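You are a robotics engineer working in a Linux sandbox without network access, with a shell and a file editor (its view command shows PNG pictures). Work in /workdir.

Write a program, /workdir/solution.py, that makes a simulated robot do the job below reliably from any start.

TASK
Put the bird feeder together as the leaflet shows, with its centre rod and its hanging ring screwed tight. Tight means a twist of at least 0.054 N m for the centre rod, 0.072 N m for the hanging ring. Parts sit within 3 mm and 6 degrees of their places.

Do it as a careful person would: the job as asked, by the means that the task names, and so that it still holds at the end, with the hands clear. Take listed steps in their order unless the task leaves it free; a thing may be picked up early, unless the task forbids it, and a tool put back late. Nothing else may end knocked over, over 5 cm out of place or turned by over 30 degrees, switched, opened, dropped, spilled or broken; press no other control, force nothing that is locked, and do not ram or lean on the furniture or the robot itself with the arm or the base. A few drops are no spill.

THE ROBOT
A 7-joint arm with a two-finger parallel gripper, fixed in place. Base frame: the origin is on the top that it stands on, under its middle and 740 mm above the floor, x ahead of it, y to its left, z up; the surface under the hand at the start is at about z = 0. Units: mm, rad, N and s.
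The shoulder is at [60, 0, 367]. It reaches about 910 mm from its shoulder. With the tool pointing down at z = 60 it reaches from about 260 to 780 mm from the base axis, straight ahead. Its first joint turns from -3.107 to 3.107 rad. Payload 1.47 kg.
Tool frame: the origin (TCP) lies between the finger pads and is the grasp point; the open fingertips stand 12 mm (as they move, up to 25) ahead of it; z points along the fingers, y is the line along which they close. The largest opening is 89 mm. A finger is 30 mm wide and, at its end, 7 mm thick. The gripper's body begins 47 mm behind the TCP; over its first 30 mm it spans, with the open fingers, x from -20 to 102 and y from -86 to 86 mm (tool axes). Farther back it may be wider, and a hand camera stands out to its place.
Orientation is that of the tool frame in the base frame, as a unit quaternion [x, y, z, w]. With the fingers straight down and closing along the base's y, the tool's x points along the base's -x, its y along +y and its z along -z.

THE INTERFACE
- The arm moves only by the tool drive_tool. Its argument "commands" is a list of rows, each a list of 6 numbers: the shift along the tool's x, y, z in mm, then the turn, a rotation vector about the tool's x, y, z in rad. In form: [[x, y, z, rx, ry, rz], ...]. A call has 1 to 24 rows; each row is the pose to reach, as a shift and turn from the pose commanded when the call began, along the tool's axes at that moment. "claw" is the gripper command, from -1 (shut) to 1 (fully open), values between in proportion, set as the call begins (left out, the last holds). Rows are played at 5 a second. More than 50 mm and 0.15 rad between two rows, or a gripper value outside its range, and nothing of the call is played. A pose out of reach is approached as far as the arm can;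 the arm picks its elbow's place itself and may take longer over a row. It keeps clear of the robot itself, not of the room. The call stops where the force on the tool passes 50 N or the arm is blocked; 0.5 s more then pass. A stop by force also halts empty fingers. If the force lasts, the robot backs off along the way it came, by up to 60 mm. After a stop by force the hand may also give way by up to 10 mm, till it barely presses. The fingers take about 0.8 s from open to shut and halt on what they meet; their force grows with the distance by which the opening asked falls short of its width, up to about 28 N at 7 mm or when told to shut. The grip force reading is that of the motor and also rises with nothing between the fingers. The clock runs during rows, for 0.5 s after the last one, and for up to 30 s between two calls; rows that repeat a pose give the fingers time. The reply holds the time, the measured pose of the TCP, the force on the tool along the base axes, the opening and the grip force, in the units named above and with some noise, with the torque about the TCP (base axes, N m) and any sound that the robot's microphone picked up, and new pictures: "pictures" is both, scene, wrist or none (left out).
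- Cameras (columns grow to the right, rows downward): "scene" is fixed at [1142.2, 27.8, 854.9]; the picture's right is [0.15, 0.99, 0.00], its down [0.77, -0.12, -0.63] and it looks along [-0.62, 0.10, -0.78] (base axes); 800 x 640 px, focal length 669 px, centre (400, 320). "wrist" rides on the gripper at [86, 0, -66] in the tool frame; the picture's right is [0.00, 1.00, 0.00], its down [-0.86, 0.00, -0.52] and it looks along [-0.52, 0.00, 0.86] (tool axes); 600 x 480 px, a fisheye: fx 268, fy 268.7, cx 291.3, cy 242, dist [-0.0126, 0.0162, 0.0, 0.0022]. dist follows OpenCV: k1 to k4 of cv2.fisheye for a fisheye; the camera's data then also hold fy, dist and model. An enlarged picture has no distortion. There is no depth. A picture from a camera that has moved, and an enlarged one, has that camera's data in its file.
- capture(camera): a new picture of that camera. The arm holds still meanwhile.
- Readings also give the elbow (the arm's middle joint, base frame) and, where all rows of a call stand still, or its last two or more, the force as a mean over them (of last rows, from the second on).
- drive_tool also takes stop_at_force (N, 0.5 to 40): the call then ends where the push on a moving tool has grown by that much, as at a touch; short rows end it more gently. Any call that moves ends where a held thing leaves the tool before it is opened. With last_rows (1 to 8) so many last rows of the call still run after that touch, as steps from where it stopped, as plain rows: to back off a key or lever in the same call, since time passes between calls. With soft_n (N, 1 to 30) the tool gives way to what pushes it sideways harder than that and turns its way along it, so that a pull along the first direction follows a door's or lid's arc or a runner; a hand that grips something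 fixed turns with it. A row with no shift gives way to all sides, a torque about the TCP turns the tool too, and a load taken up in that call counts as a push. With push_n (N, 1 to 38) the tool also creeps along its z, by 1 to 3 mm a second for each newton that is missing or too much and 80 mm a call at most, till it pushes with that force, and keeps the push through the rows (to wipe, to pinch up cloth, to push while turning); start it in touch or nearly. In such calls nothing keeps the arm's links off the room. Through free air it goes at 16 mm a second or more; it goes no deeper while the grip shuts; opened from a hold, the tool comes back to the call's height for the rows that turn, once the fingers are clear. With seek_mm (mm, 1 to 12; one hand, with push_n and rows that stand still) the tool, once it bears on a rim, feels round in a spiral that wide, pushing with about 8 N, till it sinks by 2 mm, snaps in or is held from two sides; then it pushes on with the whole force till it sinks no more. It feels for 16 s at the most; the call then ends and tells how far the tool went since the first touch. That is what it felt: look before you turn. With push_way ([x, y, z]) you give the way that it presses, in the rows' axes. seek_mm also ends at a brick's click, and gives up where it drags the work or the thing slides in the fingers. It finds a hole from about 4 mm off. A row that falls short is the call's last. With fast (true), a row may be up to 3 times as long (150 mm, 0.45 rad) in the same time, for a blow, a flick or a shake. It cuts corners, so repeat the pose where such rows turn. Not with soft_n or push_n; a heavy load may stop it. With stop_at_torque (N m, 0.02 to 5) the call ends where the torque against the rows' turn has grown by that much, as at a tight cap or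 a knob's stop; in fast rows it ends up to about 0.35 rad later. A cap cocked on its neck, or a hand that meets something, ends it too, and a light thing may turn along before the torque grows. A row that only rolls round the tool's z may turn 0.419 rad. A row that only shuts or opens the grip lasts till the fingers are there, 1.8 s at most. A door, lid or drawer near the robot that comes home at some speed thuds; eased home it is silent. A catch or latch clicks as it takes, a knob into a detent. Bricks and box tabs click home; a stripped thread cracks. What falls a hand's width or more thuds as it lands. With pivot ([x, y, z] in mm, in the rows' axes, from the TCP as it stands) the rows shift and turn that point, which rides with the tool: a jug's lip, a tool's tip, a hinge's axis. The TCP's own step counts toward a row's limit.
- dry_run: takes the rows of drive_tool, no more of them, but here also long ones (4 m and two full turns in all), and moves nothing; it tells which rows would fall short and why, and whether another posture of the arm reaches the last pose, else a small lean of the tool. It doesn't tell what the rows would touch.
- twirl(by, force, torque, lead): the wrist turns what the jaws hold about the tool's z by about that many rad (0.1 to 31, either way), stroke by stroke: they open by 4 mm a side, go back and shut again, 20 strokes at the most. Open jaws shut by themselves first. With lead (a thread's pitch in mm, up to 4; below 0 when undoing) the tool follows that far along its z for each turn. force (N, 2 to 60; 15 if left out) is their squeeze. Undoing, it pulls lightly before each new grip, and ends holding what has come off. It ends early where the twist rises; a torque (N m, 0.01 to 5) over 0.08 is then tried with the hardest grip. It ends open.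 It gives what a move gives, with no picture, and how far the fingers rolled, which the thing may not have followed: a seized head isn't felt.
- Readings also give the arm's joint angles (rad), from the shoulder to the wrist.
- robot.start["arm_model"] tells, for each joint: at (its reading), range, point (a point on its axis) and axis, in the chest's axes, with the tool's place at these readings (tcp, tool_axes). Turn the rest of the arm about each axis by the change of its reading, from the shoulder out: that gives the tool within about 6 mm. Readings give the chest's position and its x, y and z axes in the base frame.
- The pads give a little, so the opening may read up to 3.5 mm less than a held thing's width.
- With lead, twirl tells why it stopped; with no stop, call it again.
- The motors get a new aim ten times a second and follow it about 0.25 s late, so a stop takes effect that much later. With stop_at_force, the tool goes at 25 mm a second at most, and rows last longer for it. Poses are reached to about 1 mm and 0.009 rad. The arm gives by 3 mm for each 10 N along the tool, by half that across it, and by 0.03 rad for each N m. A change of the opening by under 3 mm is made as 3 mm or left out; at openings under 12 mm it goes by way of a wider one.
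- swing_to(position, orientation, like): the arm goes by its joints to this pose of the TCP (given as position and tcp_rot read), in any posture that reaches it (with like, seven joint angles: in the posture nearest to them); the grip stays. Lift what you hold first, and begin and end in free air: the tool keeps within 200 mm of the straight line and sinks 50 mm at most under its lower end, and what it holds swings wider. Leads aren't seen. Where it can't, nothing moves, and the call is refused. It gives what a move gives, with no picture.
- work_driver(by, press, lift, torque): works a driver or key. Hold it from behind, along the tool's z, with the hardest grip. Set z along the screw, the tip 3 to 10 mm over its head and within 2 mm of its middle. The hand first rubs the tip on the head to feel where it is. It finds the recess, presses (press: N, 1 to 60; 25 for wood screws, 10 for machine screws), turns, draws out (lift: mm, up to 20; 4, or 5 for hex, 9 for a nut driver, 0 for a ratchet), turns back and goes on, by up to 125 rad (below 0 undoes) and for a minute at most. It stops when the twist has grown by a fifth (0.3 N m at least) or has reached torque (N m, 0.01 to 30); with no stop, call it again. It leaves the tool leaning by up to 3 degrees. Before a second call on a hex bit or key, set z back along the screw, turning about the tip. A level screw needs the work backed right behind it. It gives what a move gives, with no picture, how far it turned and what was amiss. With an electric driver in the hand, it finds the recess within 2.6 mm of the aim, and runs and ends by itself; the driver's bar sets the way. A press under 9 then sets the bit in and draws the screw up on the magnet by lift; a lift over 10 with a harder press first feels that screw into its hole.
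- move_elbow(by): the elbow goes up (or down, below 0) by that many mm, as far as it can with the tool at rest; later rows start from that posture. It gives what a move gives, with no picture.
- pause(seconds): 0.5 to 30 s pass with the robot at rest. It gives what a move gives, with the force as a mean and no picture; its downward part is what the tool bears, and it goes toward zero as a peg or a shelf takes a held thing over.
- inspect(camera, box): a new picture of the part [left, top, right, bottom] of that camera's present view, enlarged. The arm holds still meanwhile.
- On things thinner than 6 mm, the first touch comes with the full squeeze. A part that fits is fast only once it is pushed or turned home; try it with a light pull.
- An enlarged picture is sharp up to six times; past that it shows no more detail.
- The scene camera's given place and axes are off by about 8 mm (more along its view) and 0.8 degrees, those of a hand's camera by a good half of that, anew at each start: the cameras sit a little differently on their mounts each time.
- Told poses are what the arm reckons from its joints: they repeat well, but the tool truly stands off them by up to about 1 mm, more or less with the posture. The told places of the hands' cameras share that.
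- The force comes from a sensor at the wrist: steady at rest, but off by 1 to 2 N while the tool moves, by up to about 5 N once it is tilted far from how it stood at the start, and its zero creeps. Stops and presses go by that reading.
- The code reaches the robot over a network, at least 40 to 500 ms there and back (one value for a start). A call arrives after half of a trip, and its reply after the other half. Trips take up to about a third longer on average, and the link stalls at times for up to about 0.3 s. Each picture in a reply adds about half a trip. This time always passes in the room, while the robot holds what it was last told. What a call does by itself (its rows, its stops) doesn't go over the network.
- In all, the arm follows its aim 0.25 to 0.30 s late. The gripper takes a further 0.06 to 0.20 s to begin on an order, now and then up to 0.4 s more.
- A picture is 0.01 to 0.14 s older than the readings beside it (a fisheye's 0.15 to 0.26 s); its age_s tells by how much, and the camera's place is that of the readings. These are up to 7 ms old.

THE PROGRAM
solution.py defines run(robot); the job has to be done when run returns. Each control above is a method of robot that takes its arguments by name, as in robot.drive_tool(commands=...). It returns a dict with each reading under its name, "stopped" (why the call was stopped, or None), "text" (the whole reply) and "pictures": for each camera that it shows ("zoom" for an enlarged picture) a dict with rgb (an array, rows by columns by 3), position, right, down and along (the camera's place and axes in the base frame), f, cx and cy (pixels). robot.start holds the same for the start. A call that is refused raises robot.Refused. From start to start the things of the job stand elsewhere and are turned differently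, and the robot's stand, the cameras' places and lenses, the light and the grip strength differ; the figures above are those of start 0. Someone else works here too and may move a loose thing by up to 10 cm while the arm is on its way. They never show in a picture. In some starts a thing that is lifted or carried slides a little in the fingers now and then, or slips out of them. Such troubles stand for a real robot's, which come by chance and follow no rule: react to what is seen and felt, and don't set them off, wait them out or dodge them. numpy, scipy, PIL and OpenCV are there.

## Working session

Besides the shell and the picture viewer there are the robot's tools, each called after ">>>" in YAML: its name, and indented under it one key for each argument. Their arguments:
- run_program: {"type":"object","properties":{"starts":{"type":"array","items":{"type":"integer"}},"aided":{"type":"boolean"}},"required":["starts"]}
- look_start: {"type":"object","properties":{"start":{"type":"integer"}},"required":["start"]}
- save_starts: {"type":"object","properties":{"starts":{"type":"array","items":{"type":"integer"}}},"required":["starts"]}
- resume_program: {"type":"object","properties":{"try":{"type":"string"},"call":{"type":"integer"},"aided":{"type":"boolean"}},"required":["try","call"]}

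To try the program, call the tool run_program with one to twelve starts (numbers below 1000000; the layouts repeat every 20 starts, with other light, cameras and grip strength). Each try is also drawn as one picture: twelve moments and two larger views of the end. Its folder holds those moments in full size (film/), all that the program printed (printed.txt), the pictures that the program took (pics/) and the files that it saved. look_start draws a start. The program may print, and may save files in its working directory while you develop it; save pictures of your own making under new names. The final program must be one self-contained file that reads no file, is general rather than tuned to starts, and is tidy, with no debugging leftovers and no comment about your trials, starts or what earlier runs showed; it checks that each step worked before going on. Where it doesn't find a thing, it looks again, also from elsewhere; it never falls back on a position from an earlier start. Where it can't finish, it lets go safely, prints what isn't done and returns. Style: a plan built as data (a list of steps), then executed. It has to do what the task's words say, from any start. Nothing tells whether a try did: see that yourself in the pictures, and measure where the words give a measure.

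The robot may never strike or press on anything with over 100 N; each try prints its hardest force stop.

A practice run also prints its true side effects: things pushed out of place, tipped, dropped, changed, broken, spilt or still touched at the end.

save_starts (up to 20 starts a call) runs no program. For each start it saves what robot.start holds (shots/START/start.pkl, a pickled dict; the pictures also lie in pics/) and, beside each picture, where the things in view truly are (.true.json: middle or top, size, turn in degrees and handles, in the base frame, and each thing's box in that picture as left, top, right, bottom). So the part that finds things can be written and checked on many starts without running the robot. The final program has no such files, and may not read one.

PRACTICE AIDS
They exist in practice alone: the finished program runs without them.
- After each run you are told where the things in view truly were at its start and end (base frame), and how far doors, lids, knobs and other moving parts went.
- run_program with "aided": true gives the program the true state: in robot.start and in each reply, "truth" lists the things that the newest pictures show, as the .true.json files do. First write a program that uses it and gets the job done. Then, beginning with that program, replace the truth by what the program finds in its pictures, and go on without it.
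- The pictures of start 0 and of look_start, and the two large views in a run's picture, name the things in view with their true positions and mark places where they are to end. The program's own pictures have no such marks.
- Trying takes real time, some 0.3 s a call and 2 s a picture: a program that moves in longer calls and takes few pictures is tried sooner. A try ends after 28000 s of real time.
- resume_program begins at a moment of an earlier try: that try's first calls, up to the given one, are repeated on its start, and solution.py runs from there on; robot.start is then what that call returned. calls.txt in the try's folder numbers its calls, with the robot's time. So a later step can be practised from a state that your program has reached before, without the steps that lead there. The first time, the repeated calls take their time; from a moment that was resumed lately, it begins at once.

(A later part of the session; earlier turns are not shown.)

```bash
cd /workdir; cat src/f_planner.py src/g_job.py src/z_run.py
```

```text
# ---------------------------------------------------------------- choosing grips and places

HOVER = 62.0
WRIST_LIMIT, FOREARM_LIMIT = 2.6, 2.3


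@dataclass(eq=False)
class Place:
    """Where a part is let go: a pose in the frame of its guide, if any, entered from a height above it.

    It may stop short of that by play. drop tells how far it is meant to slide on down by itself.
    """
    guide: str
    seat: np.ndarray
    entry: float
    play: float = PLAY
    final: bool = False
    drop: float = 0.0

    def short(self, drop):
        return Place(self.guide, raised(self.seat, drop), max(self.entry - drop, 0), drop=drop)


@dataclass
class Move:
    """A way to move a part: its grip, its pose at the start, and its pose at the place in the guide's frame."""
    grip: Grip
    start: np.ndarray
    place: Place
    seat: np.ndarray


class Planner:
    """Chooses grips that are in reach and clear of everything, both where a part is and where it goes."""

    def __init__(self, space):
        self.space, self.joints, self.things = space, space.joints, space.things
        self.failed = []

    def frame(self, place):
        return self.things[place.guide].pose if place.guide else np.eye(4)

    def effort(self, name, part, grip, lift):
        """The cost of having the hand on a part at a pose, of shifting it by lift, and of leaving it."""
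        tool, wide = part @ grip.tool, grip.opening
        if tool[2, 2] > -0.45 or abs(self.joints.wrist_turn(tool)) > WRIST_LIMIT:
            return np.inf
        checks = [(tool, wide, 0.7), (shifted(tool, lift), grip.width, 3), (backed(tool, HOVER), wide, 5), (tool, grip.width, 0.7)]
        checks += [(shifted(tool, length * unit(lift)), grip.width, 2) for length in np.arange(12, norm(lift), 20)]
        checks += [(backed(tool, d), wide, 2) for d in (15, 35)]
        if not all(self.space.clear(Body(hand_shape(round(opening)), at), margin, [name]) for at, opening, margin in checks):
            return np.inf
        postures = [self.joints.solve(at) for at, _, _ in checks[:3]]
        if any(angles is None or abs(angles[4]) > FOREARM_LIMIT for angles in postures) or np.ptp(postures, axis=0).max() > 0.9:
            return np.inf
        if not all(self.space.links_clear(angles, 5) for angles in postures):
            return np.inf
        hand = Body(hand_shape(round(wide)), tool)
        room = min(gap_between(hand, other, 6) for other in self.space.others(name, *GUIDES))
        distrust = sum(distance(tool, other) < 20 for other in self.failed)
        return 3 * max(map(self.joints.strain, postures)) + 0.15 * (6 - room) + 2 * distrust

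    def at_ease(self, name, part, grip):
        """Whether the hand can follow a part to a pose; through a straight wrist, the arm would swing round."""
        return self.effort(name, part, grip, UP) < 4 and abs(self.joints.solve(part @ grip.tool)[5]) > 0.16

    def cheapest(self, name, part, grip, lift):
        """The best of the turns that leave the part the same: its cost, and the part's pose so turned."""
        options = [part @ symmetry for symmetry in KINDS[kind_of(name)].symmetries]
        costs = [0.1 * self.joints.wrist_turn(option @ grip.tool) ** 2 for option in options]
        best = np.inf, part
        for k in np.argsort(costs):
            if costs[k] < best[0] - 0.05:
                best = min(best, (costs[k] + self.effort(name, options[k], grip, lift), options[k]), key=score)
        return best

    def lift(self, name):
        """The shift that frees a part from what it stands in: upward, or outward from under the robot's stand."""
        body = self.things[name]
        way = body.pose[:3, 2] if lean(body.pose) < KINDS[kind_of(name)].wobble + 0.03 else UP
        if gap_between(Body(body.shape, raised(body.pose, 50)), self.things["stand"], 8) < 8:
            way = unit(body.centre * (1, 1, 0)) + 0.3 * UP
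        lifts = [length * way for length in range(15, 190, 10)]
        return next((lift for lift in lifts if self.space.clear(Body(body.shape, shifted(body.pose, lift)), 7, [name])), lifts[1])

    def spots(self, name, tilt, yaws):
        """Free places where a part can rest at a tilt, those with room around them and easy to reach first.

        The table is taken to end with the trays, the leaflet and the robot.
        """
        corners = np.vstack([(0, 0, 0), *(self.things[guide].vertices for guide in ("rack", "tray", "leaflet"))])
        sides = ConvexHull(corners[:, :2]).equations
        points = carry(self.things["base"].pose, plane_grid((450, 450), 18).reshape(-1, 3))
        points = points[(points[:, :2] @ sides[:, :2].T + sides[:, 2]).max(1) < -30]
        room = np.min([body.distance(points + 7 * UP) for body in self.space.others(name, "rack", "tray")], 0)
        costs = abs(norm((points - self.joints.points[0])[:, :2], axis=1) - 450) + 3 * np.maximum(75 - room, 0)
        spots = []
        for point in points[room > 25][np.argsort(costs[room > 25])]:
            for yaw in yaws:
                body = resting(kind_of(name), tilt, yaw, point + self.space.floor_at(point) * UP)
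                if (not any(other == yaw and apart(body.pose, spot.seat) < 60 for other, spot in spots)
                        and self.space.clear(Body(body.shape, raised(body.pose, 7)), 6.5, [name])
                        and self.space.clear(Body(body.shape, raised(body.pose, 11)), 14, [name, "rack", "tray"])):
                    spots.append((yaw, Place(None, body.pose, 2)))
        return [spot for _, spot in spots]

    def places(self, step, tier):
        """Where a part may go: first its seat, then places to stand it for a new grip, then places to lay it."""
        name, kind = step.name, kind_of(step.name)
        entry, tilts = step.mouth - step.seat[2, 3], rad(KINDS[kind].tilts)
        if tier == 0:
            return [Place("base", raised(step.seat, step.thread), entry - step.thread, step.play, final=True)]
        if tier == 2:
            spots = [spot for tilt in tilts[1:] for spot in self.spots(name, tilt, np.arange(8) * np.pi / 4)]
            return spots + [spot.short(5) for spot in spots]
        if kind not in HOLDERS:
            spots = self.spots(name, 0, np.arange(0, KINDS[kind].turns[1], np.pi / 4))
            return spots + [spot.short(drop) for drop in (18, 44) for spot in spots]
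        holders = [Place("rack", holder, HOLDER_DEPTH[kind]) for holder in HOLDERS[kind]]
        holders += [Place("base", seat, entry, step.play) for seat in later_seats(step)]
        holders = [place for place in holders if self.space.vacant(kind, self.frame(place) @ place.seat, name)]
        return [place.short(8) for place in self.places(step, 0) + holders] if kind == "perch" else holders

    def choose(self, step, in_hand=None, direct=True):
        """The first move of the shortest chain that takes a part to its seat, or None.

        in_hand is the grip if the part is held already. Unless direct, the seat is not the first stop.
        """
        name, grips = step.name, sorted(KINDS[kind_of(step.name)].grips, key=lambda grip: grip.cost)
        places, lift = functools.cache(functools.partial(self.places, step)), None if in_hand else self.lift(name)

        @functools.cache
        def hold(place, grip, taking=True):
            if place:
                part = raised(self.frame(place) @ place.seat, -taking * place.drop)
                return self.cheapest(name, part, grip, (place.entry + taking * place.drop + 20) * UP)
            return (0, None) if in_hand else self.cheapest(name, self.things[name].pose, grip, lift)

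        def link(origin, place, usable):
            best = np.inf, None
            for grip in usable:
                if grip.cost < best[0] and grip.cost + hold(origin, grip)[0] < best[0]:
                    (taking, start), (leaving, seat) = hold(origin, grip), hold(place, grip, False)
                    if grip.cost + taking + leaving < best[0]:
                        best = grip.cost + taking + leaving, Move(grip, start, place, inv(self.frame(place)) @ seat)
            return best[1]

        def onward(origin, tiers, usable):
            for tier in tiers:
                for place in places(tier):
                    move = link(origin, place, usable)
                    if move and (tier == 0 or onward(place, range(tier), grips)):
                        return move
            return None

        return onward(None, range(0 if direct else 1, 3), [in_hand] if in_hand else grips)

# ---------------------------------------------------------------- the job

ATTEMPTS = 24
TOUCH = 8.0
PITCH = 1.0

# While screwing, the hand aims this much too low: its push keeps the base from turning along.
PRESS = 3.0

# Where a part that has landed on a rim is tried next.
POKES = [np.eye(4), spin(0.014), spin(-0.014),
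         *(pose(way) for way in 0.9 * around(UP, 4)), *(pose(way) for way in 1.8 * around(UP, 8))]

# How far a pane that jams between its posts is swayed to either side, try by try.
SWAYS = (2.2, 2.7)

# A thread is turned to an ample multiple of its least twist; if the fingers slip before, the lesser one will do.
AMPLE, ENOUGH = 1.75, 1.35


class Job:
    def __init__(self, robot):
        self.arm = Arm(robot)
        self.space = Space(self.arm)
        self.things = self.space.things
        self.sight = Sight(self.arm, self.space)
        self.planner = Planner(self.space)
        self.move, self.misses, self.passed, self.tight = None, 0, collections.Counter(), set()

    @property
    def grip(self):
        """The grip as the part now sits in the fingers."""
        return replace(self.move.grip, tool=inv(self.arm.held.pose))

    def withdraw(self):
        """Draws the hand, and what it holds, out from among the things."""
        arm = self.arm
        for _ in range(8):
            if self.space.hand_clear(arm.tool, arm.opening, 4) and norm(arm.force) < 10:
                return
            arm.line(raised(arm.tool, 25) if arm.held else backed(arm.tool, 25), 5, stop_at_force=15)

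    # Taking and letting go

    def hover(self, name, part, grip):
        """Goes to where the open fingers point at a part; part is its pose, turned to suit the grip."""
        self.things[name].pose = part
        if abs(self.arm.opening - grip.opening) > 3:
            self.arm.fingers(grip.opening)
        self.space.travel(backed(part @ grip.tool, HOVER))
        self.arm.rest()

    def reach(self, name, grip):
        arm, tool = self.arm, self.things[name].pose @ grip.tool
        arm.line(backed(tool, 40), rest=0)
        if not arm.line(tool, 4, stop_at_force=7) and apart(arm.tool, tool) > 2.5:
            self.back_off(grip, "the fingers met something on their way")

    def clamp(self, name, grip):
        self.arm.fingers(KINDS[kind_of(name)].shut)
        dbg("gap", self.arm.opening, self.arm.force)
        if self.arm.empty:
            self.back_off(grip)
            raise Trouble("the fingers closed on nothing", self.sight.forget(name))
        if not -min(3.8, 0.6 * grip.width) < self.arm.opening - grip.width < 2.5:
            self.back_off(grip, "the fingers did not close on the part")

    def back_off(self, grip, complaint=None):
        """Opens the fingers and draws them back; with a complaint, that grip is trusted less from now on."""
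        arm, tool = self.arm, self.arm.tool
        if arm.opening < grip.opening - 3:
            arm.fingers(grip.opening)
        arm.line(backed(tool, 25), 8, rest=0)
        arm.line(backed(tool, HOVER), rest=3)
        if complaint:
            self.planner.failed.append(tool)
            raise Trouble(complaint)

    def pass_over(self, name):
        """Takes a spare part in place of one without a grip. When all have had their turn, it is looked for anew."""
        things = self.things
        spares = [other for other in things if kind_of(other) == kind_of(name) and other not in self.sight.feeder]
        self.passed[name] += 1
        if self.passed[name] % len(spares):
            things.update(zip(spares, np.roll([things[other] for other in spares], 1)))
        else:
            self.sight.forget(name)

    def pick(self, step):
        """Takes the part, or else a spare one of its kind, and lifts it clear. If it slides far at that, it is put back."""
        arm, name, things = self.arm, step.name, self.things
        if lean(things[name].pose) > KINDS[kind_of(name)].wobble + 0.06:
            self.sight.study(name)
        self.move = move = self.planner.choose(step)
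        if move is None:
            self.pass_over(name)
            raise Trouble("no grip is in reach")
        dbg("plan", name, "final" if move.place.final else move.place.guide, "grip", KINDS[kind_of(name)].grips.index(move.grip), xyz(move.start @ move.grip.tool)[:4])
        self.hover(name, move.start, move.grip)
        self.sight.confirm(name)
        if apart(things[name].pose, move.start) > 5:
            return
        lift = self.planner.lift(name)
        self.reach(name, move.grip)
        self.clamp(name, move.grip)
        arm.hold(things[name].shape, things.pop(name).pose)
        arm.held.pose[1, 3] = inv(move.grip.tool)[1, 3]
        try:
            lifted = arm.line(shifted(arm.tool, lift), 5, stop_at_force=14)
        except Trouble:
            if arm.held:
                self.let_down()
            raise
        if not lifted:
            raise Trouble(f"the lift was stopped: {arm.stopped}")

    # Putting

    def aim(self, step):
        """Brings the part over its place and measures both; returns the pose that it is to end in."""
        arm = self.arm
        for _ in range(4):
            place, seat = self.move.place, self.move.seat
            goal = self.planner.frame(place) @ seat
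            tool = goal @ inv(arm.held.pose)
            self.space.travel(raised(tool, place.entry + 20))
            arm.rest()
            close = arm.look(np.r_[arm.load.vertices, raised(goal, place.entry)[:3, 3] + 30 * around(UP, 6)], 10)
            frame = self.planner.frame(place)
            if place.guide:
                frame = self.sight.follow(place.guide, [close, arm.look(self.sight.whole(place.guide).vertices, 10)])
            if frame is None:
                self.sight.relocate(place.guide)
                self.replan(step)
                continue
            views = [close, self.sight.side_view(place.guide, frame)]
            if not self.sight.measure_load(views, self.move.grip, doubted=self.misses > 1):
                arm.fingers(0)
                raise Trouble("the part does not show in the fingers")
            goal = frame @ seat
            if distance(goal @ inv(arm.held.pose), tool) < 8:
                return goal
            self.replan(step)
        raise Trouble("the part and its place do not keep still")

    def replan(self, step, direct=True):
        """Plans anew for the part as it now sits in the fingers."""
        move = self.planner.choose(step, self.grip, direct)
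        dbg("replan", move and (move.place.final, move.place.guide))
        if move is None:
            raise Trouble("no place is in reach with this grip")
        self.move = move

    def lower(self, goal, place, depth):
        """Lowers the part into its place.

        It feels for the seat by as much as depth. Where it lands on a rim, it is lifted off and tried a little aside.
        A touch higher than any rim shows that it hangs lower in the fingers than it seemed.
        """
        arm, height, pokes = self.arm, place.entry + 20, list(POKES)
        while pokes:
            tried = goal @ pokes.pop(0)
            tool = tried @ inv(arm.held.pose)
            arm.line(raised(tool, height), 6)
            arm.line(raised(tool, -depth), 1.5, rest=0, stop_at_force=TOUCH)
            before, height = height, (arm.load.pose - goal)[2, 3]
            dbg("lower", (arm.load.pose - goal)[:3, 3], arm.force)
            if height < -3:
                raise Trouble("nothing bears the part in its place")
            if height > place.entry + 3:
                arm.hold(arm.held.shape, raised(arm.load.pose, place.entry - height))
                height = place.entry
            if height < place.play:
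                return
            if arm.held.shape.clear and height < place.entry - 25:
                return self.work_in(tried, place, depth)
            if height < before - 7 and len(pokes) < len(POKES) - 1:
                goal, pokes = tried, POKES[1:]
            height += 2.5
        raise Trouble("the part does not go in")

    def work_in(self, goal, place, depth):
        """Frees a pane that has missed a groove and forces its posts apart.

        It is drawn most of the way up and sways as it comes down again, so that the loose posts fall in line with it.
        """
        arm, shares = self.arm, np.linspace(0, 1, 24)
        for sway in SWAYS:
            arm.line(raised(goal, place.entry - 12) @ inv(arm.held.pose), 3)
            for depths in (12 + 8 * shares, 20 + 16 * shares):
                asides = sway * np.sin(2 * np.pi * shares)
                arm.path([goal @ pose((0, aside, place.entry - down)) @ inv(arm.held.pose) for aside, down in zip(asides, depths)],
                         stop_at_force=TOUCH)
                dbg("sway", sway, (arm.load.pose - goal)[:3, 3], arm.force, arm.stopped)
            arm.line(raised(goal, -depth) @ inv(arm.held.pose), 1.5, rest=0, stop_at_force=TOUCH)
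            dbg("worked in", (arm.load.pose - goal)[:3, 3], arm.force)
            if (arm.load.pose - goal)[2, 3] < place.play + 1.5:
                return
        raise Trouble("the part jams between the posts")

    def put(self, step):
        """Sets the part in its place, lets go and looks at it. After repeated misses it is set aside for a new grip."""
        arm, name = self.arm, step.name
        self.misses += 1
        if self.misses > 6:
            raise Trouble("the part was set down", self.set_down(name))
        if self.misses == 4:
            self.replan(step, direct=False)
        goal = self.aim(step)
        place, seat = self.move.place, self.move.seat
        self.lower(goal, place, 0 if place.drop or KINDS[kind_of(name)].shut else 8)
        if place.final and step.thread:
            seat = seat @ spin(-self.start_thread(name))
        self.things[name], arm.held, self.misses = arm.load, None, 0
        self.back_off(self.move.grip)
        if place.guide:
            self.sight.check(name, place.guide, raised(seat, -place.drop), place.entry + place.drop + 4)
        else:
            self.sight.study(name)

    def set_down(self, name):
        """Sets the part on a free spot just as it is held; returns where that was."""
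        arm, bearing = self.arm, self.arm.joints.bearing
        for spot in (place.seat[:3, 3] for place in self.planner.spots(name, 0, [0])):
            tool = spin(bearing(spot) - bearing(arm.tool[:3, 3])) @ arm.tool
            load = Body(arm.held.shape, tool @ arm.held.pose)
            tool = shifted(tool, spot + 15 * UP - (*load.centre[:2], load.vertices[:, 2].min()))
            angles = arm.joints.solve(tool)
            if angles is not None and self.space.free(tool, angles, self.move.grip.opening, 3):
                self.space.travel(raised(tool, 40))
                self.let_down()
                return spot
        raise Trouble("there is no room to set the part down")

    def let_down(self):
        """Lowers the part until something bears it, and lets go."""
        arm = self.arm
        arm.line(raised(arm.tool, -30 - arm.load.vertices[:, 2].min()), 2, stop_at_force=TOUCH)
        arm.held, self.misses = None, 0
        self.back_off(self.move.grip)

    # Screwing

    def start_thread(self, name):
        """Gives a part on its thread a first turn, as far as its grip allows; returns the angle."""
        arm, grip = self.arm, self.grip
        start = arm.aim @ arm.held.pose
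        poses = [raised(start @ spin(-angle), -0.5 - PITCH * angle / (2 * np.pi)) for angle in np.arange(0, 1.5, 0.1)]
        poses = poses[:1] + list(itertools.takewhile(lambda part: self.planner.at_ease(name, part, grip), poses[1:]))
        arm.path([part @ grip.tool for part in poses], stop_at_force=12)
        dbg("start thread", len(poses), arm.force, arm.moment, arm.stopped)
        return heading(inv(arm.load.pose) @ start)

    def stroke(self, step, position, zero):
        """Turns to the end of the wrist's way, and on by small steps if the part resists; tells whether it is tight."""
        arm, twists = self.arm, []
        arm.roll(max(np.pi / 2 - arm.joints.wrist_turn(arm.aim), 0), position, 0.3, stop_at_torque=0.08)
        dbg("stroke", arm.tool[:3, 3] - position, arm.force, round(arm.moment[2] - zero, 3), "STOP" if arm.stopped else "")
        if not arm.stopped and arm.moment[2] - zero < 0.6 * step.twist:
            return False
        for _ in range(8):
            arm.roll(0.1, position, 0.3)
            twists.append(arm.moment[2] - zero)
            if sum(twist > AMPLE * step.twist for twist in twists) == 2:
                break
        dbg("twists", np.array(twists) * 1000)
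        return np.mean(sorted(twists)[-3:]) > ENOUGH * step.twist

    def on_axis(self, name):
        """A part's pose in the base's frame, set upright on the centre line."""
        local = inv(self.things["base"].pose) @ self.things[name].pose
        return pose(local[2, 3] * UP, (0, 0, heading(local)))

    def screw(self, step):
        """Screws a part home that stands on its thread, half a turn to each grip."""
        arm, name, part, base = self.arm, step.name, self.things[step.name], self.things["base"]
        grip, wrist_turn = KINDS[kind_of(name)].grips[0], arm.joints.wrist_turn
        around_it = replace(grip, width=2 * norm(part.shape.vertices[:, :2], axis=1).max())
        self.hover(name, self.planner.cheapest(name, base.pose @ self.on_axis(name), grip, UP)[1], grip)
        self.sight.check(name, "base", self.on_axis(name), 6)
        part = self.things[name]
        part.pose = base.pose @ self.on_axis(name)
        self.reach(name, grip)
        for _ in range(2 * step.thread + 10):
            zero, start, position = arm.moment[2], wrist_turn(arm.aim), (part.pose @ grip.tool)[:3, 3]
            self.clamp(name, grip)
            tight = self.stroke(step, position - PRESS * UP, zero)
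            angle = wrist_turn(arm.aim) - start
            sunk = min(PITCH * angle / (2 * np.pi), (part.pose - step.seat)[2, 3])
            part.pose = raised(part.pose @ spin(-angle), -sunk)
            if tight:
                dbg("tight with", (part.pose - step.seat)[2, 3].round(2), "mm left")
                self.back_off(around_it)
                self.sight.check(name, "base", level(self.on_axis(name), step.seat[2, 3]), step.thread + 2)
                if (self.things[name].pose - step.seat)[2, 3] > 2.6:
                    raise Trouble("the part is tight but not down")
                return self.tight.add(name)
            arm.fingers(around_it.opening)
            arm.roll(-np.pi * (wrist_turn(arm.aim) > 0.9), position - sunk * UP, 0.39)
        self.back_off(around_it, "the part does not get tight")

    # The steps

    def is_home(self, step):
        """Whether the part stands in its seat, or on its thread."""
        miss = inv(self.things["base"].pose @ step.seat) @ self.things[step.name].pose
        if step.thread:
            return norm(miss[:2, 3]) < 6 and lean(miss) < 0.2 and miss[2, 3] < step.thread + 3
        return norm(miss[:3, 3]) < 2.6 and lean(miss) < 0.07

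    def survey(self):
        for _ in range(3):
            try:
                return self.sight.survey()
            except Trouble as trouble:
                print(f"looking round: {trouble}")
        raise Trouble("the things of the job were not found")

    def fit(self, step):
        """Does whatever the part needs next, until it is in its place."""
        name = step.name
        clue = self.things["rack" if kind_of(name) in HOLDERS else "tray"].centre
        for _ in range(ATTEMPTS):
            try:
                self.withdraw()
                if self.arm.held:
                    self.put(step)
                elif name not in self.things:
                    self.sight.find(step, clue)
                elif not self.is_home(step):
                    self.pick(step)
                elif step.thread and name not in self.tight:
                    self.screw(step)
                else:
                    seat = level(self.on_axis(name), step.seat[2, 3]) if step.thread else step.seat
                    self.things[name].pose = self.things["base"].pose @ seat
                    return self.sight.feeder.append(name)
            except Trouble as trouble:
                print(f"{name}: {trouble}")
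                clue = clue if trouble.place is None else trouble.place
        raise Trouble(f"the {name} could not be fitted")

    def leave(self, name):
        """Sets down what is still in the fingers, on a free spot or else right below, and lifts the hand clear."""
        arm = self.arm
        with contextlib.suppress(Trouble):
            self.withdraw()
            if arm.held:
                self.set_down(name)
        with contextlib.suppress(Trouble):
            if arm.held:
                self.let_down()
        arm.line(raised(arm.tool, max(300 - arm.tool[2, 3], 0)), 5, stop_at_force=15)


def run(robot):
    job = Job(robot)
    undone = [step.name for step in PLAN]
    try:
        job.survey()
        for step in PLAN:
            job.fit(step)
            undone.remove(step.name)
        undone = job.sight.review()
    except (Trouble, robot.Refused) as trouble:
        print(f"stopped: {trouble}")
        job.leave(undone[0] if undone else None)
    print(f"not done: {', '.join(undone)}" if undone else "the feeder is complete")
```

```bash
cd /workdir; cat src/e_sight.py
```

```text
# ---------------------------------------------------------------- finding the things

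# Around where to look for the trays and the leaflet, as seen from the feeder base.
BESIDE_BASE = {"rack": (220, -90, 0), "tray": (-260, -20, 0)}
BEHIND_BASE = list(itertools.product((-70, 0, 70), (165, 235), [0]))

# How far a fit may be expected to shift and turn a thing.
ROUGH = (8, 8, 8, 0.012, 0.012, 0.03)
FLAT = (3, 3, 0.2, 0.001, 0.001, 0.03)
SLIGHT = (1.5, 1.5, 0.5, 0.001, 0.001, 0.012)
ON_ITS_FOOT = (2, 2, 0.1, 0.04, 0.002, 0.04)
SEATED = (0.6, 0.6, 0.6, 0.008, 0.008, 0.015)
IN_PADS = (1.5, 1.5, 0.3, 0.02, 0.02, 0.02)
ON_PADS = (1.5, 1.5, 0.3, 0.002, 0.002, 0.02)

# Shares of a part's outline that the pictures bear out: it is worth a closer look, it counts as seen, a search ends.
LIKELY, SHOWN, SURE = 0.5, 0.6, 0.68

# A search that finds nothing for sure is made anew from other sides, and over another radius.
SEARCHES = (((1.0, -1.0), 180), ((0.3, -1.7), 250), ((1.7, -0.3), 210))


def kind_of(name):
    return name.split()[0]


def later_seats(step):
    """The seats of the parts of the same kind that come later; a part may stand in one of them for a new grip."""
    return [later.seat for later in PLAN[PLAN.index(step) + 1:] if kind_of(later.name) == kind_of(step.name)]


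def leaflet_in(view, base, rack):
    """The leaflet, which faces about the same way as the rack. Much of it may lie outside the picture."""
    frame = pose(base.pose[:3, 3], rack.pose[:3, :3])
    fits = [search(Body(SHAPES["leaflet"], frame @ pose(place)), [view], 45, 0.2, finest=2) for place in BEHIND_BASE]
    fits = [refine(fit, [view], ROUGH, windows=(7, 5, 4, 3, 2)) for fit in fits]
    return max(fits, key=lambda fit: support(fit, [view], within=2))


def recognise(view):
    """The base, the trays and the leaflet where one picture shows them, or None."""
    def shown(body):
        return support(body, [view], within=2)

    bases = [search(Body(SHAPES["base"], pose(spot)), [view], 60, np.pi / 4, finest=2) for spot in green_spots(view)]
    for base in sorted(bases, key=shown, reverse=True):
        guesses = [{name: search(Body(SHAPES[name], base.pose @ spin(side) @ pose(place)), [view], 90, 0.25, finest=3)
                    for name, place in BESIDE_BASE.items()} for side in QUARTERS]
        found = max(guesses, key=lambda guess: sum(map(shown, guess.values())))
        leaflet = leaflet_in(view, base, found["rack"])
        dbg("recognise", "%.2f" % shown(base), xyz(base.pose), ["%.2f" % shown(body) for body in (*found.values(), leaflet)])
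        if min(shown(base), shown(leaflet), np.mean([shown(body) for body in found.values()])) > 0.5:
            return dict(found, base=base, leaflet=leaflet)
    return None


def guesses(kind, body, views):
    """Poses to try for a part that was seen at one: the same, end for end, on its side, at rest close by, and turned."""
    length = body.lengthwise
    yield from (body, turned(body, body.centre, np.pi * unit(np.cross(length, UP))))
    if body.shape.clear:
        yield turned(body, body.centre, np.pi / 2 * body.pose[:3, 1])
    for tilt in KINDS[kind].tilts[::-1]:
        yield from hunt(kind, views, body.centre * (1, 1, 0) + 3 * UP, 40, rad(tilt))[:2]
    for twist in (np.pi * UP, 0.5 * length, -0.5 * length, np.pi * length, 0.2 * UP, -0.2 * UP):
        yield turned(body, body.centre, twist)


class Sight:
    """Looks for the things and keeps their places up to date. feeder names the parts that are in place."""

    def __init__(self, arm, space):
        self.arm, self.space, self.things = arm, space, space.things
        self.feeder, self.mistaken, self.fruitless = ["base"], [], 0

    def viewpoint(self, point, distance, side, pitch, earlier):
        """A free tool pose from which the hand camera faces a point, apart from earlier views."""
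        joints, eye, ahead = self.arm.joints, self.arm.mount[:3, 3], self.arm.mount[:3, 2]
        options = itertools.product(np.arange(-2.0, 2.01, 0.25), (-0.3, 0, 0.25, 0.5, 0.75, 1.0), (1.0, 1.3, 1.7))
        screens = [self.things[name] for name in ("leaflet", "stand")]
        for turned, tilt, scale in sorted(options, key=lambda o: abs(o[0] - side) + 1.5 * abs(o[1] - pitch) + 2 * o[2]):
            axes = pointing_down(joints.bearing(point) + turned, tilt)
            tool = pose(point - axes @ (eye + scale * distance * ahead), axes)
            if any(unit(point - view.eye) @ axes @ ahead > np.cos(0.42) for view in earlier):
                continue
            angles = joints.solve(tool)
            if (angles is not None and joints.strain(angles) < 0.25
                    and not any(body.hides(point[None], carry(tool, eye))[0] for body in screens)
                    and self.space.free(tool, angles, WIDEST, 25)):
                return tool
        raise Trouble("no viewpoint is in reach")

    def views(self, points, distance, margin, sides, pitch, slack=0.0):
        """Pictures of some points from several sides, which agree with each other to about slack."""
        views, middle = [], (points.min(0) + points.max(0)) / 2
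        for side in sides if self.arm.angles[6] * sides[0] < 0 else sides[::-1]:
            self.space.travel(self.viewpoint(middle, distance, side, pitch, views))
            if self.arm.held:
                self.arm.rest()
            else:
                self.arm.fingers(WIDEST)
            views.append(self.arm.look(points, margin))
            views[-1].slack = slack
        return views

    def views_afar(self, points, margin, sides=(1.0, -1.0)):
        """Two pictures of a wide area."""
        return self.views(points, 370, margin, sides, 0.25, slack=0.8)

    def covers(self, *names):
        """All that may hide the named things."""
        return self.space.others(*names) + ([self.arm.load] if self.arm.held else [])

    def shows(self, name, body, views):
        """How well the pictures bear out a part's outline and colour, from 0 to 1."""
        colour = colouring(body, views, kind_of(name))[0]
        return support(body, views, self.covers(name)) * min(0.4 + 2 * colour, 1)

    # The first look round

    def sketch(self):
        """Places the base, the trays and the leaflet roughly. As the room isn't known yet, the hand only rises for this."""
        arm = self.arm
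        for height in (420, 490):
            arm.line(raised(arm.tool, max(height - arm.tool[2, 3], 0)), rest=2)
            scene = View(arm.robot.capture(camera="scene")["pictures"]["scene"], covers=[arm.hand])
            found = recognise(scene) or recognise(arm.view(arm.robot.capture(camera="wrist")["pictures"]["wrist"]))
            if found:
                self.things.update(found, room=Body(SHAPES["room"], found["rack"].pose))
                for kind, holders in HOLDERS.items():
                    for number, holder in enumerate(holders, 1):
                        self.things[f"{kind} {number}"] = Body(SHAPES[kind], found["rack"].pose @ holder)
                return scene
        raise Trouble("the feeder base and the trays were not found")

    def calibrate(self):
        """Finds how the hand camera really sits, from pictures of the base all around.

        The base's x is taken away from the robot, so that the panes that are hardest to reach come first.
        """
        base, mount, views, apparent = self.things["base"], self.arm.mount, [], []
        way = -1 if self.arm.angles[6] > 0 else 1
        for side, pitch, reach in ((1.9, 0, 60), (0.7, 0.5, 20), (-0.5, 0, 20), (-1.9, 0, 20)):
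            views += self.views(base.vertices, 230, reach, [way * side], pitch)
            base = at_best_range(search(base, views[-1:], reach, 0.08), views[-1], 18)
            base = refine(base, views[-1:], (5, 5, 5, 0.01, 0.01, 0.03), windows=(2, 1.5, 1, 1))
            dbg("base view %.2f" % support(base, views[-1:]), xyz(base.pose))
            if support(base, views[-1:]) < 0.5:
                raise Trouble("the feeder base is not where it was seen")
            apparent.append(base.pose)
            base = Body(base.shape, level(base.pose))

        def unpack(numbers):
            return mount @ nudge(numbers[:6], (6,) * 3 + (0.01,) * 3), base.pose @ nudge(numbers[6:], (9, 9, 0.15, 0, 0, 0.03))

        def placed(numbers):
            camera, place = unpack(numbers)
            return [view.pose @ inv(view.tool @ camera) @ place for view in views]

        numbers = fit_outlines([(base.shape, view, ()) for view in views], placed, 12, (1.0, 1.5, 1.0, 1.0, 0.8, 0.8), apparent)
        dbg("calibrated", np.array([support(Body(base.shape, at), [view], within=0.9) for at, view in zip(placed(numbers), views)]), xyz(unpack(numbers)[1]))
        if min(support(Body(base.shape, at), [view], within=0.9) for at, view in zip(placed(numbers), views)) < 0.6:
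            raise Trouble("the pictures of the feeder base do not agree")
        self.arm.mount, place = unpack(numbers)
        table = sample(views[1].colours(), views[1].project(base.centre + 108 * around(UP, 60)))
        self.arm.tint = np.median(table, 0) * (1, 1, 0)
        shift = (place - self.things["base"].pose)[:3, 3] * (1, 1, 0)
        for body in self.space.others("base", *FIXED):
            body.pose = shifted(body.pose, shift)
        outward = self.arm.joints.bearing(place[:3, 3])
        self.things["base"].pose = level(place) @ spin(min(QUARTERS, key=lambda side: abs(wrap(heading(place) + side - outward))))

    def survey(self):
        """Finds the base, the trays, the leaflet and the parts."""
        scene = self.sketch()
        self.calibrate()
        for tray in ("rack", "tray"):
            views = self.relocate(tray, 60)
            names = [step.name for step in PLAN[::-1] if (kind_of(step.name) in HOLDERS) == (tray == "rack")]
            lost = [name for name in names if name not in self.things or self.near(name, self.things[name].pose, views)[0] < SHOWN]
            dbg("survey", tray, xyz(self.things[tray].pose), "lost", lost)
            for name in lost:
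                self.things.pop(name, None)
            for name in lost:
                shown, body = self.spot(name, views, self.things[tray].centre, 230)
                if shown > LIKELY:
                    self.things[name] = body
        measured = [self.things["base"], *self.space.others("base", "leaflet", *FIXED)]
        register(scene, Body(Group(measured), measured[0].pose), 60)
        leaflet = leaflet_in(scene, self.things["base"], self.things["rack"])
        self.things["leaflet"] = search(Body(leaflet.shape, level(leaflet.pose)), [scene], 20, 0.05, finest=2)
        self.arm.scene = scene

    # The base and the trays

    def members(self, guide):
        return self.feeder if guide == "base" else [guide]

    def whole(self, guide):
        """The feeder as far as it is built, or a tray, as one body."""
        return Body(Group([self.things[name] for name in self.members(guide)]), self.things[guide].pose)

    def follow(self, guide, views):
        """The pose in which the feeder or a tray appears in pictures, or None if it is not about where it was."""
        body, covers = self.whole(guide), self.covers(*self.members(guide))
        if len(borne_out(body, views, covers)) < 30:
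            return body.pose
        seen, shown = refit(body, views, SLIGHT, covers, 6, 0.05)
        dbg("follow", guide, "%.2f" % shown, (xyz(seen.pose) - xyz(body.pose))[:4])
        if shown < 0.42:
            return None
        self.space.move(guide, seen.pose)
        return seen.pose

    def relocate(self, guide, reach=110.0):
        """Looks for the feeder or a tray from two sides, and once more over a wider area if in doubt; returns the pictures."""
        for reach, enough in ((reach, SHOWN), (130, LIKELY)):
            body = self.whole(guide)
            views = self.views_afar(body.vertices, reach)
            fits = [refine(search(body, views, part, part / 300), views, FLAT) for part in (reach / 2, reach)]
            shown, seen = max(((support(fit, views, within=1.2), fit) for fit in fits), key=score)
            dbg("relocate", guide, "%.2f" % shown, xyz(seen.pose), [round(support(fit, views, within=1.2), 2) for fit in fits])
            if shown > enough:
                self.space.move(guide, seen.pose)
                return views
        raise Trouble(f"the {guide} was not found")

    # The parts

    def near(self, name, place, views):
        """How well a part shows very near a pose, upright or leaning in a holder; and the part as it is seen there."""
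        body, covers, wobble = Body(SHAPES[kind_of(name)], place), self.covers(name), KINDS[kind_of(name)].wobble
        fits = []
        for angle in {0, wobble, -wobble}:
            seen = refine(turned(body, carry(place, 9 * UP), angle * place[:3, 0]), views, SEATED, covers)
            fits.append((support(seen, views, covers) - 0.1 * (angle != 0), seen))
        return max(fits, key=score)

    def above(self, name, place, views, reach):
        """The same for a part that may not have sunk all the way down to the pose."""
        lifted = best_of([Body(SHAPES[kind_of(name)], place)], views, self.covers(name), np.outer(np.arange(2, reach), UP), 1.0)
        down, up = (self.near(name, at, views) for at in (place, lifted.pose))
        dbg("above", name, "%.2f" % down[0], (down[1].pose - place)[:3, 3], "%.2f" % up[0], (up[1].pose - place)[2, 3].round(1))
        return up if up[0] > down[0] + 0.12 else down

    def fit_loose(self, name, body, views, reach):
        """A loose part as the pictures show it: standing on the floor under it, or else leaning."""
        covers, length = self.covers(name), KINDS[kind_of(name)].length
        if length and lean(body.pose) > np.pi / 2:
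            body = Body(body.shape, body.pose @ upended(length))
        leaning = lean_into_place(body, views, covers, reach)
        fits = [(self.shows(name, leaning, views) - 0.08, leaning)] if lean(leaning.pose) > 0.06 else []
        for start in (body, leaning):
            if lean(start.pose) < 0.3:
                standing = Body(body.shape, level(start.pose, self.space.floor_at(start.centre)))
                standing = refine(search(standing, views, reach, 0.25, covers), views, FLAT, covers)
                standing.pose = level(standing.pose, self.space.floor_at(standing.centre))
                fits.append((self.shows(name, standing, views), standing))
        return max(fits, key=score)[1]

    def doubt(self, shown, body):
        """A sighting counts for less where one like it has proved false."""
        return shown - 0.15 * sum(other.shape is body.shape and alike(body, other) for other in self.mistaken), body

    def at_rest(self, name, body, views):
        """A loose part as a sighting, which counts for less if the part could not rest so."""
        dbg("  loose %.2f" % self.shows(name, body, views), xyz(body.pose), self.space.steady(name, body))
        return self.doubt(self.shows(name, body, views) * (1 if self.space.steady(name, body) else 0.6), body)

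    def spot(self, name, views, middle, reach, best=(0, None)):
        """The best sighting of a part whose place isn't known: in a holder, standing, lying, or leaning in the rack."""
        kind, rack, bare = kind_of(name), self.things["rack"], [view.without(self.covers(name)) for view in views]
        for holder in (rack.pose @ holder for holder in HOLDERS.get(kind, ())):
            if self.space.vacant(kind, holder, name):
                shown, body = self.near(name, holder, views)
                best = max(best, self.doubt(shown + 0.12, body), key=score)
        for tilt in KINDS[kind].tilts:
            if best[0] < (0.62 if tilt and kind not in HOLDERS else 0.8):
                for body in hunt(kind, bare, middle * (1, 1, 0) + 3 * UP, reach, rad(tilt)):
                    if best[0] < 0.8:
                        best = max(best, self.at_rest(name, self.fit_loose(name, body, bare, 9), bare), key=score)
        if SHAPES[kind].clear and best[0] < 0.8 and norm(rack.centre - middle) < reach:
            for body in hunt_in_row(kind, bare, rack.pose):
                body = refine(body, views, ON_ITS_FOOT, self.covers(name), pose(body.pose[:3, 3], rack.pose[:3, :3]), (3, 2, 1.1, 0.7))
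                best = max(best, self.at_rest(name, body, bare), key=score)
        dbg("spot", name, "%.2f" % best[0], best[1] and xyz(best[1].pose))
        return best

    def find(self, step, place):
        """Looks for a part around a place, then all over the work: in a seat, in a holder or loose."""
        name, best, (sides, radius) = step.name, (0, None), SEARCHES[self.fruitless % len(SEARCHES)]
        middles = sorted((self.things[guide].centre for guide in GUIDES), key=lambda middle: norm(middle - place))
        for middle in (place, *middles):
            middle = middle * (1, 1, 0) + 20 * UP
            views = self.views_afar(middle + radius * around(UP, 8), 20, sides)
            for guide in GUIDES:
                if norm(self.things[guide].centre - middle) < 220 and self.follow(guide, views) is None:
                    self.relocate(guide)
            base = self.things["base"].pose
            seats = [step.seat @ spin(angle) for angle in (np.arange(0, np.pi, 0.2) if name == "ring" else [0])]
            seats += [seat for seat in later_seats(step) if self.space.vacant(kind_of(name), base @ seat, name)]
            finds = [self.above(name, base @ seat, views, step.mouth - seat[2, 3]) for seat in seats]
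            best = max([best, *(self.doubt(*find) for find in finds if find[0] > SHOWN)], key=score)
            best = self.spot(name, views, middle, radius + 30, best)
            if best[0] > SURE:
                break
        self.fruitless += best[0] < SURE
        if best[0] < LIKELY:
            self.mistaken.clear()
            raise Trouble("the part was not found")
        self.things[name] = best[1]

    def keep(self, name, shown, body, complaint):
        """Notes a part's place if it shows well enough there, and else forgets it."""
        if shown < SHOWN:
            raise Trouble(complaint, self.forget(name))
        self.things[name] = body

    def forget(self, name):
        """Gives up a part's place as false; returns where that was."""
        self.mistaken.append(self.things.pop(name))
        return self.mistaken[-1].centre

    def study(self, name):
        """Measures a part that lies or leans, from three sides and close by.

        A pose in which it could not rest counts less, and one that a known part has doesn't count.
        """
        body, best, covers = self.things[name], (0, None), self.covers(name)
        views = self.views(body.vertices, 220, 25, (1.5, 0.0, -1.5), 0.1, slack=0.6)
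        for count, guess in enumerate(guesses(kind_of(name), body, views)):
            seen = by_its_ends(self.fit_loose(name, guess, views, 8), views, covers)
            if all(norm(seen.centre - other.centre) > 8 for other in covers if other.shape is seen.shape):
                best = max(best, (support(seen, views, covers) - 0.15 * (not self.space.steady(name, seen)), seen), key=score)
            dbg("study", name, "%.2f" % support(seen, views, covers), xyz(seen.pose), seen.centre, self.space.steady(name, seen))
            if count and best[0] > 0.86:
                break
        self.keep(name, *best, "the part is not where it was seen")
        self.space.unsink(self.things[name])

    def confirm(self, name):
        """Measures a part from where the hand hovers over it. A standing pane shows edge on: what bears it tells more."""
        body, guide = self.things[name], self.space.bearer(self.things[name].centre)
        if guide and body.shape.clear and lean(body.pose) < 0.2:
            return self.check(name, guide, inv(self.things[guide].pose) @ body.pose, 3)
        views = [self.arm.look(body.vertices, 14)]
        seen, shown = refit(body, views, FLAT, self.covers(name), 5, 0.06)
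        dbg("confirm", name, "%.2f" % shown, (xyz(seen.pose) - xyz(body.pose))[:4])
        self.keep(name, shown, seen, "the part is not where it was seen")

    def check(self, name, guide, seat, reach):
        """Looks whether a part stands at a pose in the guide's frame, or above it."""
        views = [self.arm.look(self.things[name].vertices, 20), self.arm.look(self.whole(guide).vertices, 10)]
        frame = self.follow(guide, views)
        if frame is None:
            views = self.relocate(guide)
            frame = self.things[guide].pose
        shown, seen = self.above(name, frame @ seat, views, reach)
        seen.pose = self.things[guide].pose @ inv(frame) @ seen.pose
        self.keep(name, shown, seen, "the part does not show in its place")

    def side_view(self, guide, frame):
        """The fixed camera's view of the part in the fingers, set right by the feeder or the tray under it."""
        points = self.arm.load.vertices
        under = guide and Body(self.whole(guide).shape, frame)
        if under:
            points = np.r_[points, under.vertices[norm((under.vertices - points.mean(0))[:, :2], axis=1) < 110]]
        view = self.arm.watch(points, 15)
        if under:
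            register(view, under, 6, self.covers(*self.members(guide)))
            dbg("side view %.2f" % support(under, [view], self.covers(*self.members(guide))), carry(inv(view.pose), under.centre) - carry(inv(self.arm.scene.pose), under.centre), 1000 * turn_of(inv(view.pose) @ self.arm.scene.pose))
        view.slack = 0.7 if under else 2.0
        return view

    def measure_load(self, views, grip, doubted=False):
        """Measures how the part sits in the fingers, where it may have slid or rolled; tells whether it shows there."""
        load, covers = self.arm.load, self.space.others()
        freedom = ON_PADS if load.shape.flat else IN_PADS
        pads = pose(carry(load.pose, grip.point), self.arm.tool[:3, :3] @ turn((np.pi / 2, 0, 0)))
        for reach, swing in ((8, 0.2), (25, 1.2)):
            rivals = [search(load, views, reach, swing, covers, pads, 0.7), load]
            for k, axis in itertools.product((0, 1), np.eye(3)):
                pivot, axis = carry(rivals[k].pose, grip.point), rivals[k].pose[:3, :3] @ axis
                if abs(axis @ pads[:3, 2]) < 0.3 and not load.shape.flat:
                    rolls = [turned(rivals[k], pivot, angle * axis) for angle in grid(swing, 0.025)]
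                    rivals[k] = best_of(rolls, views, covers, np.zeros((1, 3)), 1.0)
            slides = np.r_[np.outer(either(4, 8, 12), UP), np.outer(either(2.5, 5, 8), unit(np.cross(pads[:3, 2], UP)))]
            rivals += [Body(load.shape, shifted(load.pose, slide)) for slide in slides]
            seen, shown = best_fit(load, rivals, views, freedom, covers, pads, 4 if doubted else 12)
            if shown > 0.7:
                break
        dbg("load %.2f" % shown, (inv(pads) @ seen.pose @ inv(load.pose) @ pads)[:3, 3], np.degrees(turn_of(inv(pads) @ seen.pose @ inv(load.pose) @ pads)), ["%.2f/%d" % (support(seen, [view], covers), len(borne_out(seen, [view], covers))) for view in views])
        if shown > 0.5:
            self.arm.hold(load.shape, seen.pose)
        return shown > 0.5

    def review(self):
        """Looks at the finished feeder from three sides; names the parts that do not show in their places."""
        views = self.views(self.whole("base").vertices, 330, 15, (1.7, 0.0, -1.7), 0.5)
        if self.follow("base", views) is None:
            return list(self.feeder)
        hits = {name: borne_out(self.things[name], views, self.covers(name), 1.5) for name in self.feeder}
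        dbg("review", {name: (len(hit), round(hit.mean(), 2) if len(hit) else 0) for name, hit in hits.items()})
        return [name for name, hit in hits.items() if len(hit) > 30 and hit.mean() < 0.3]
```

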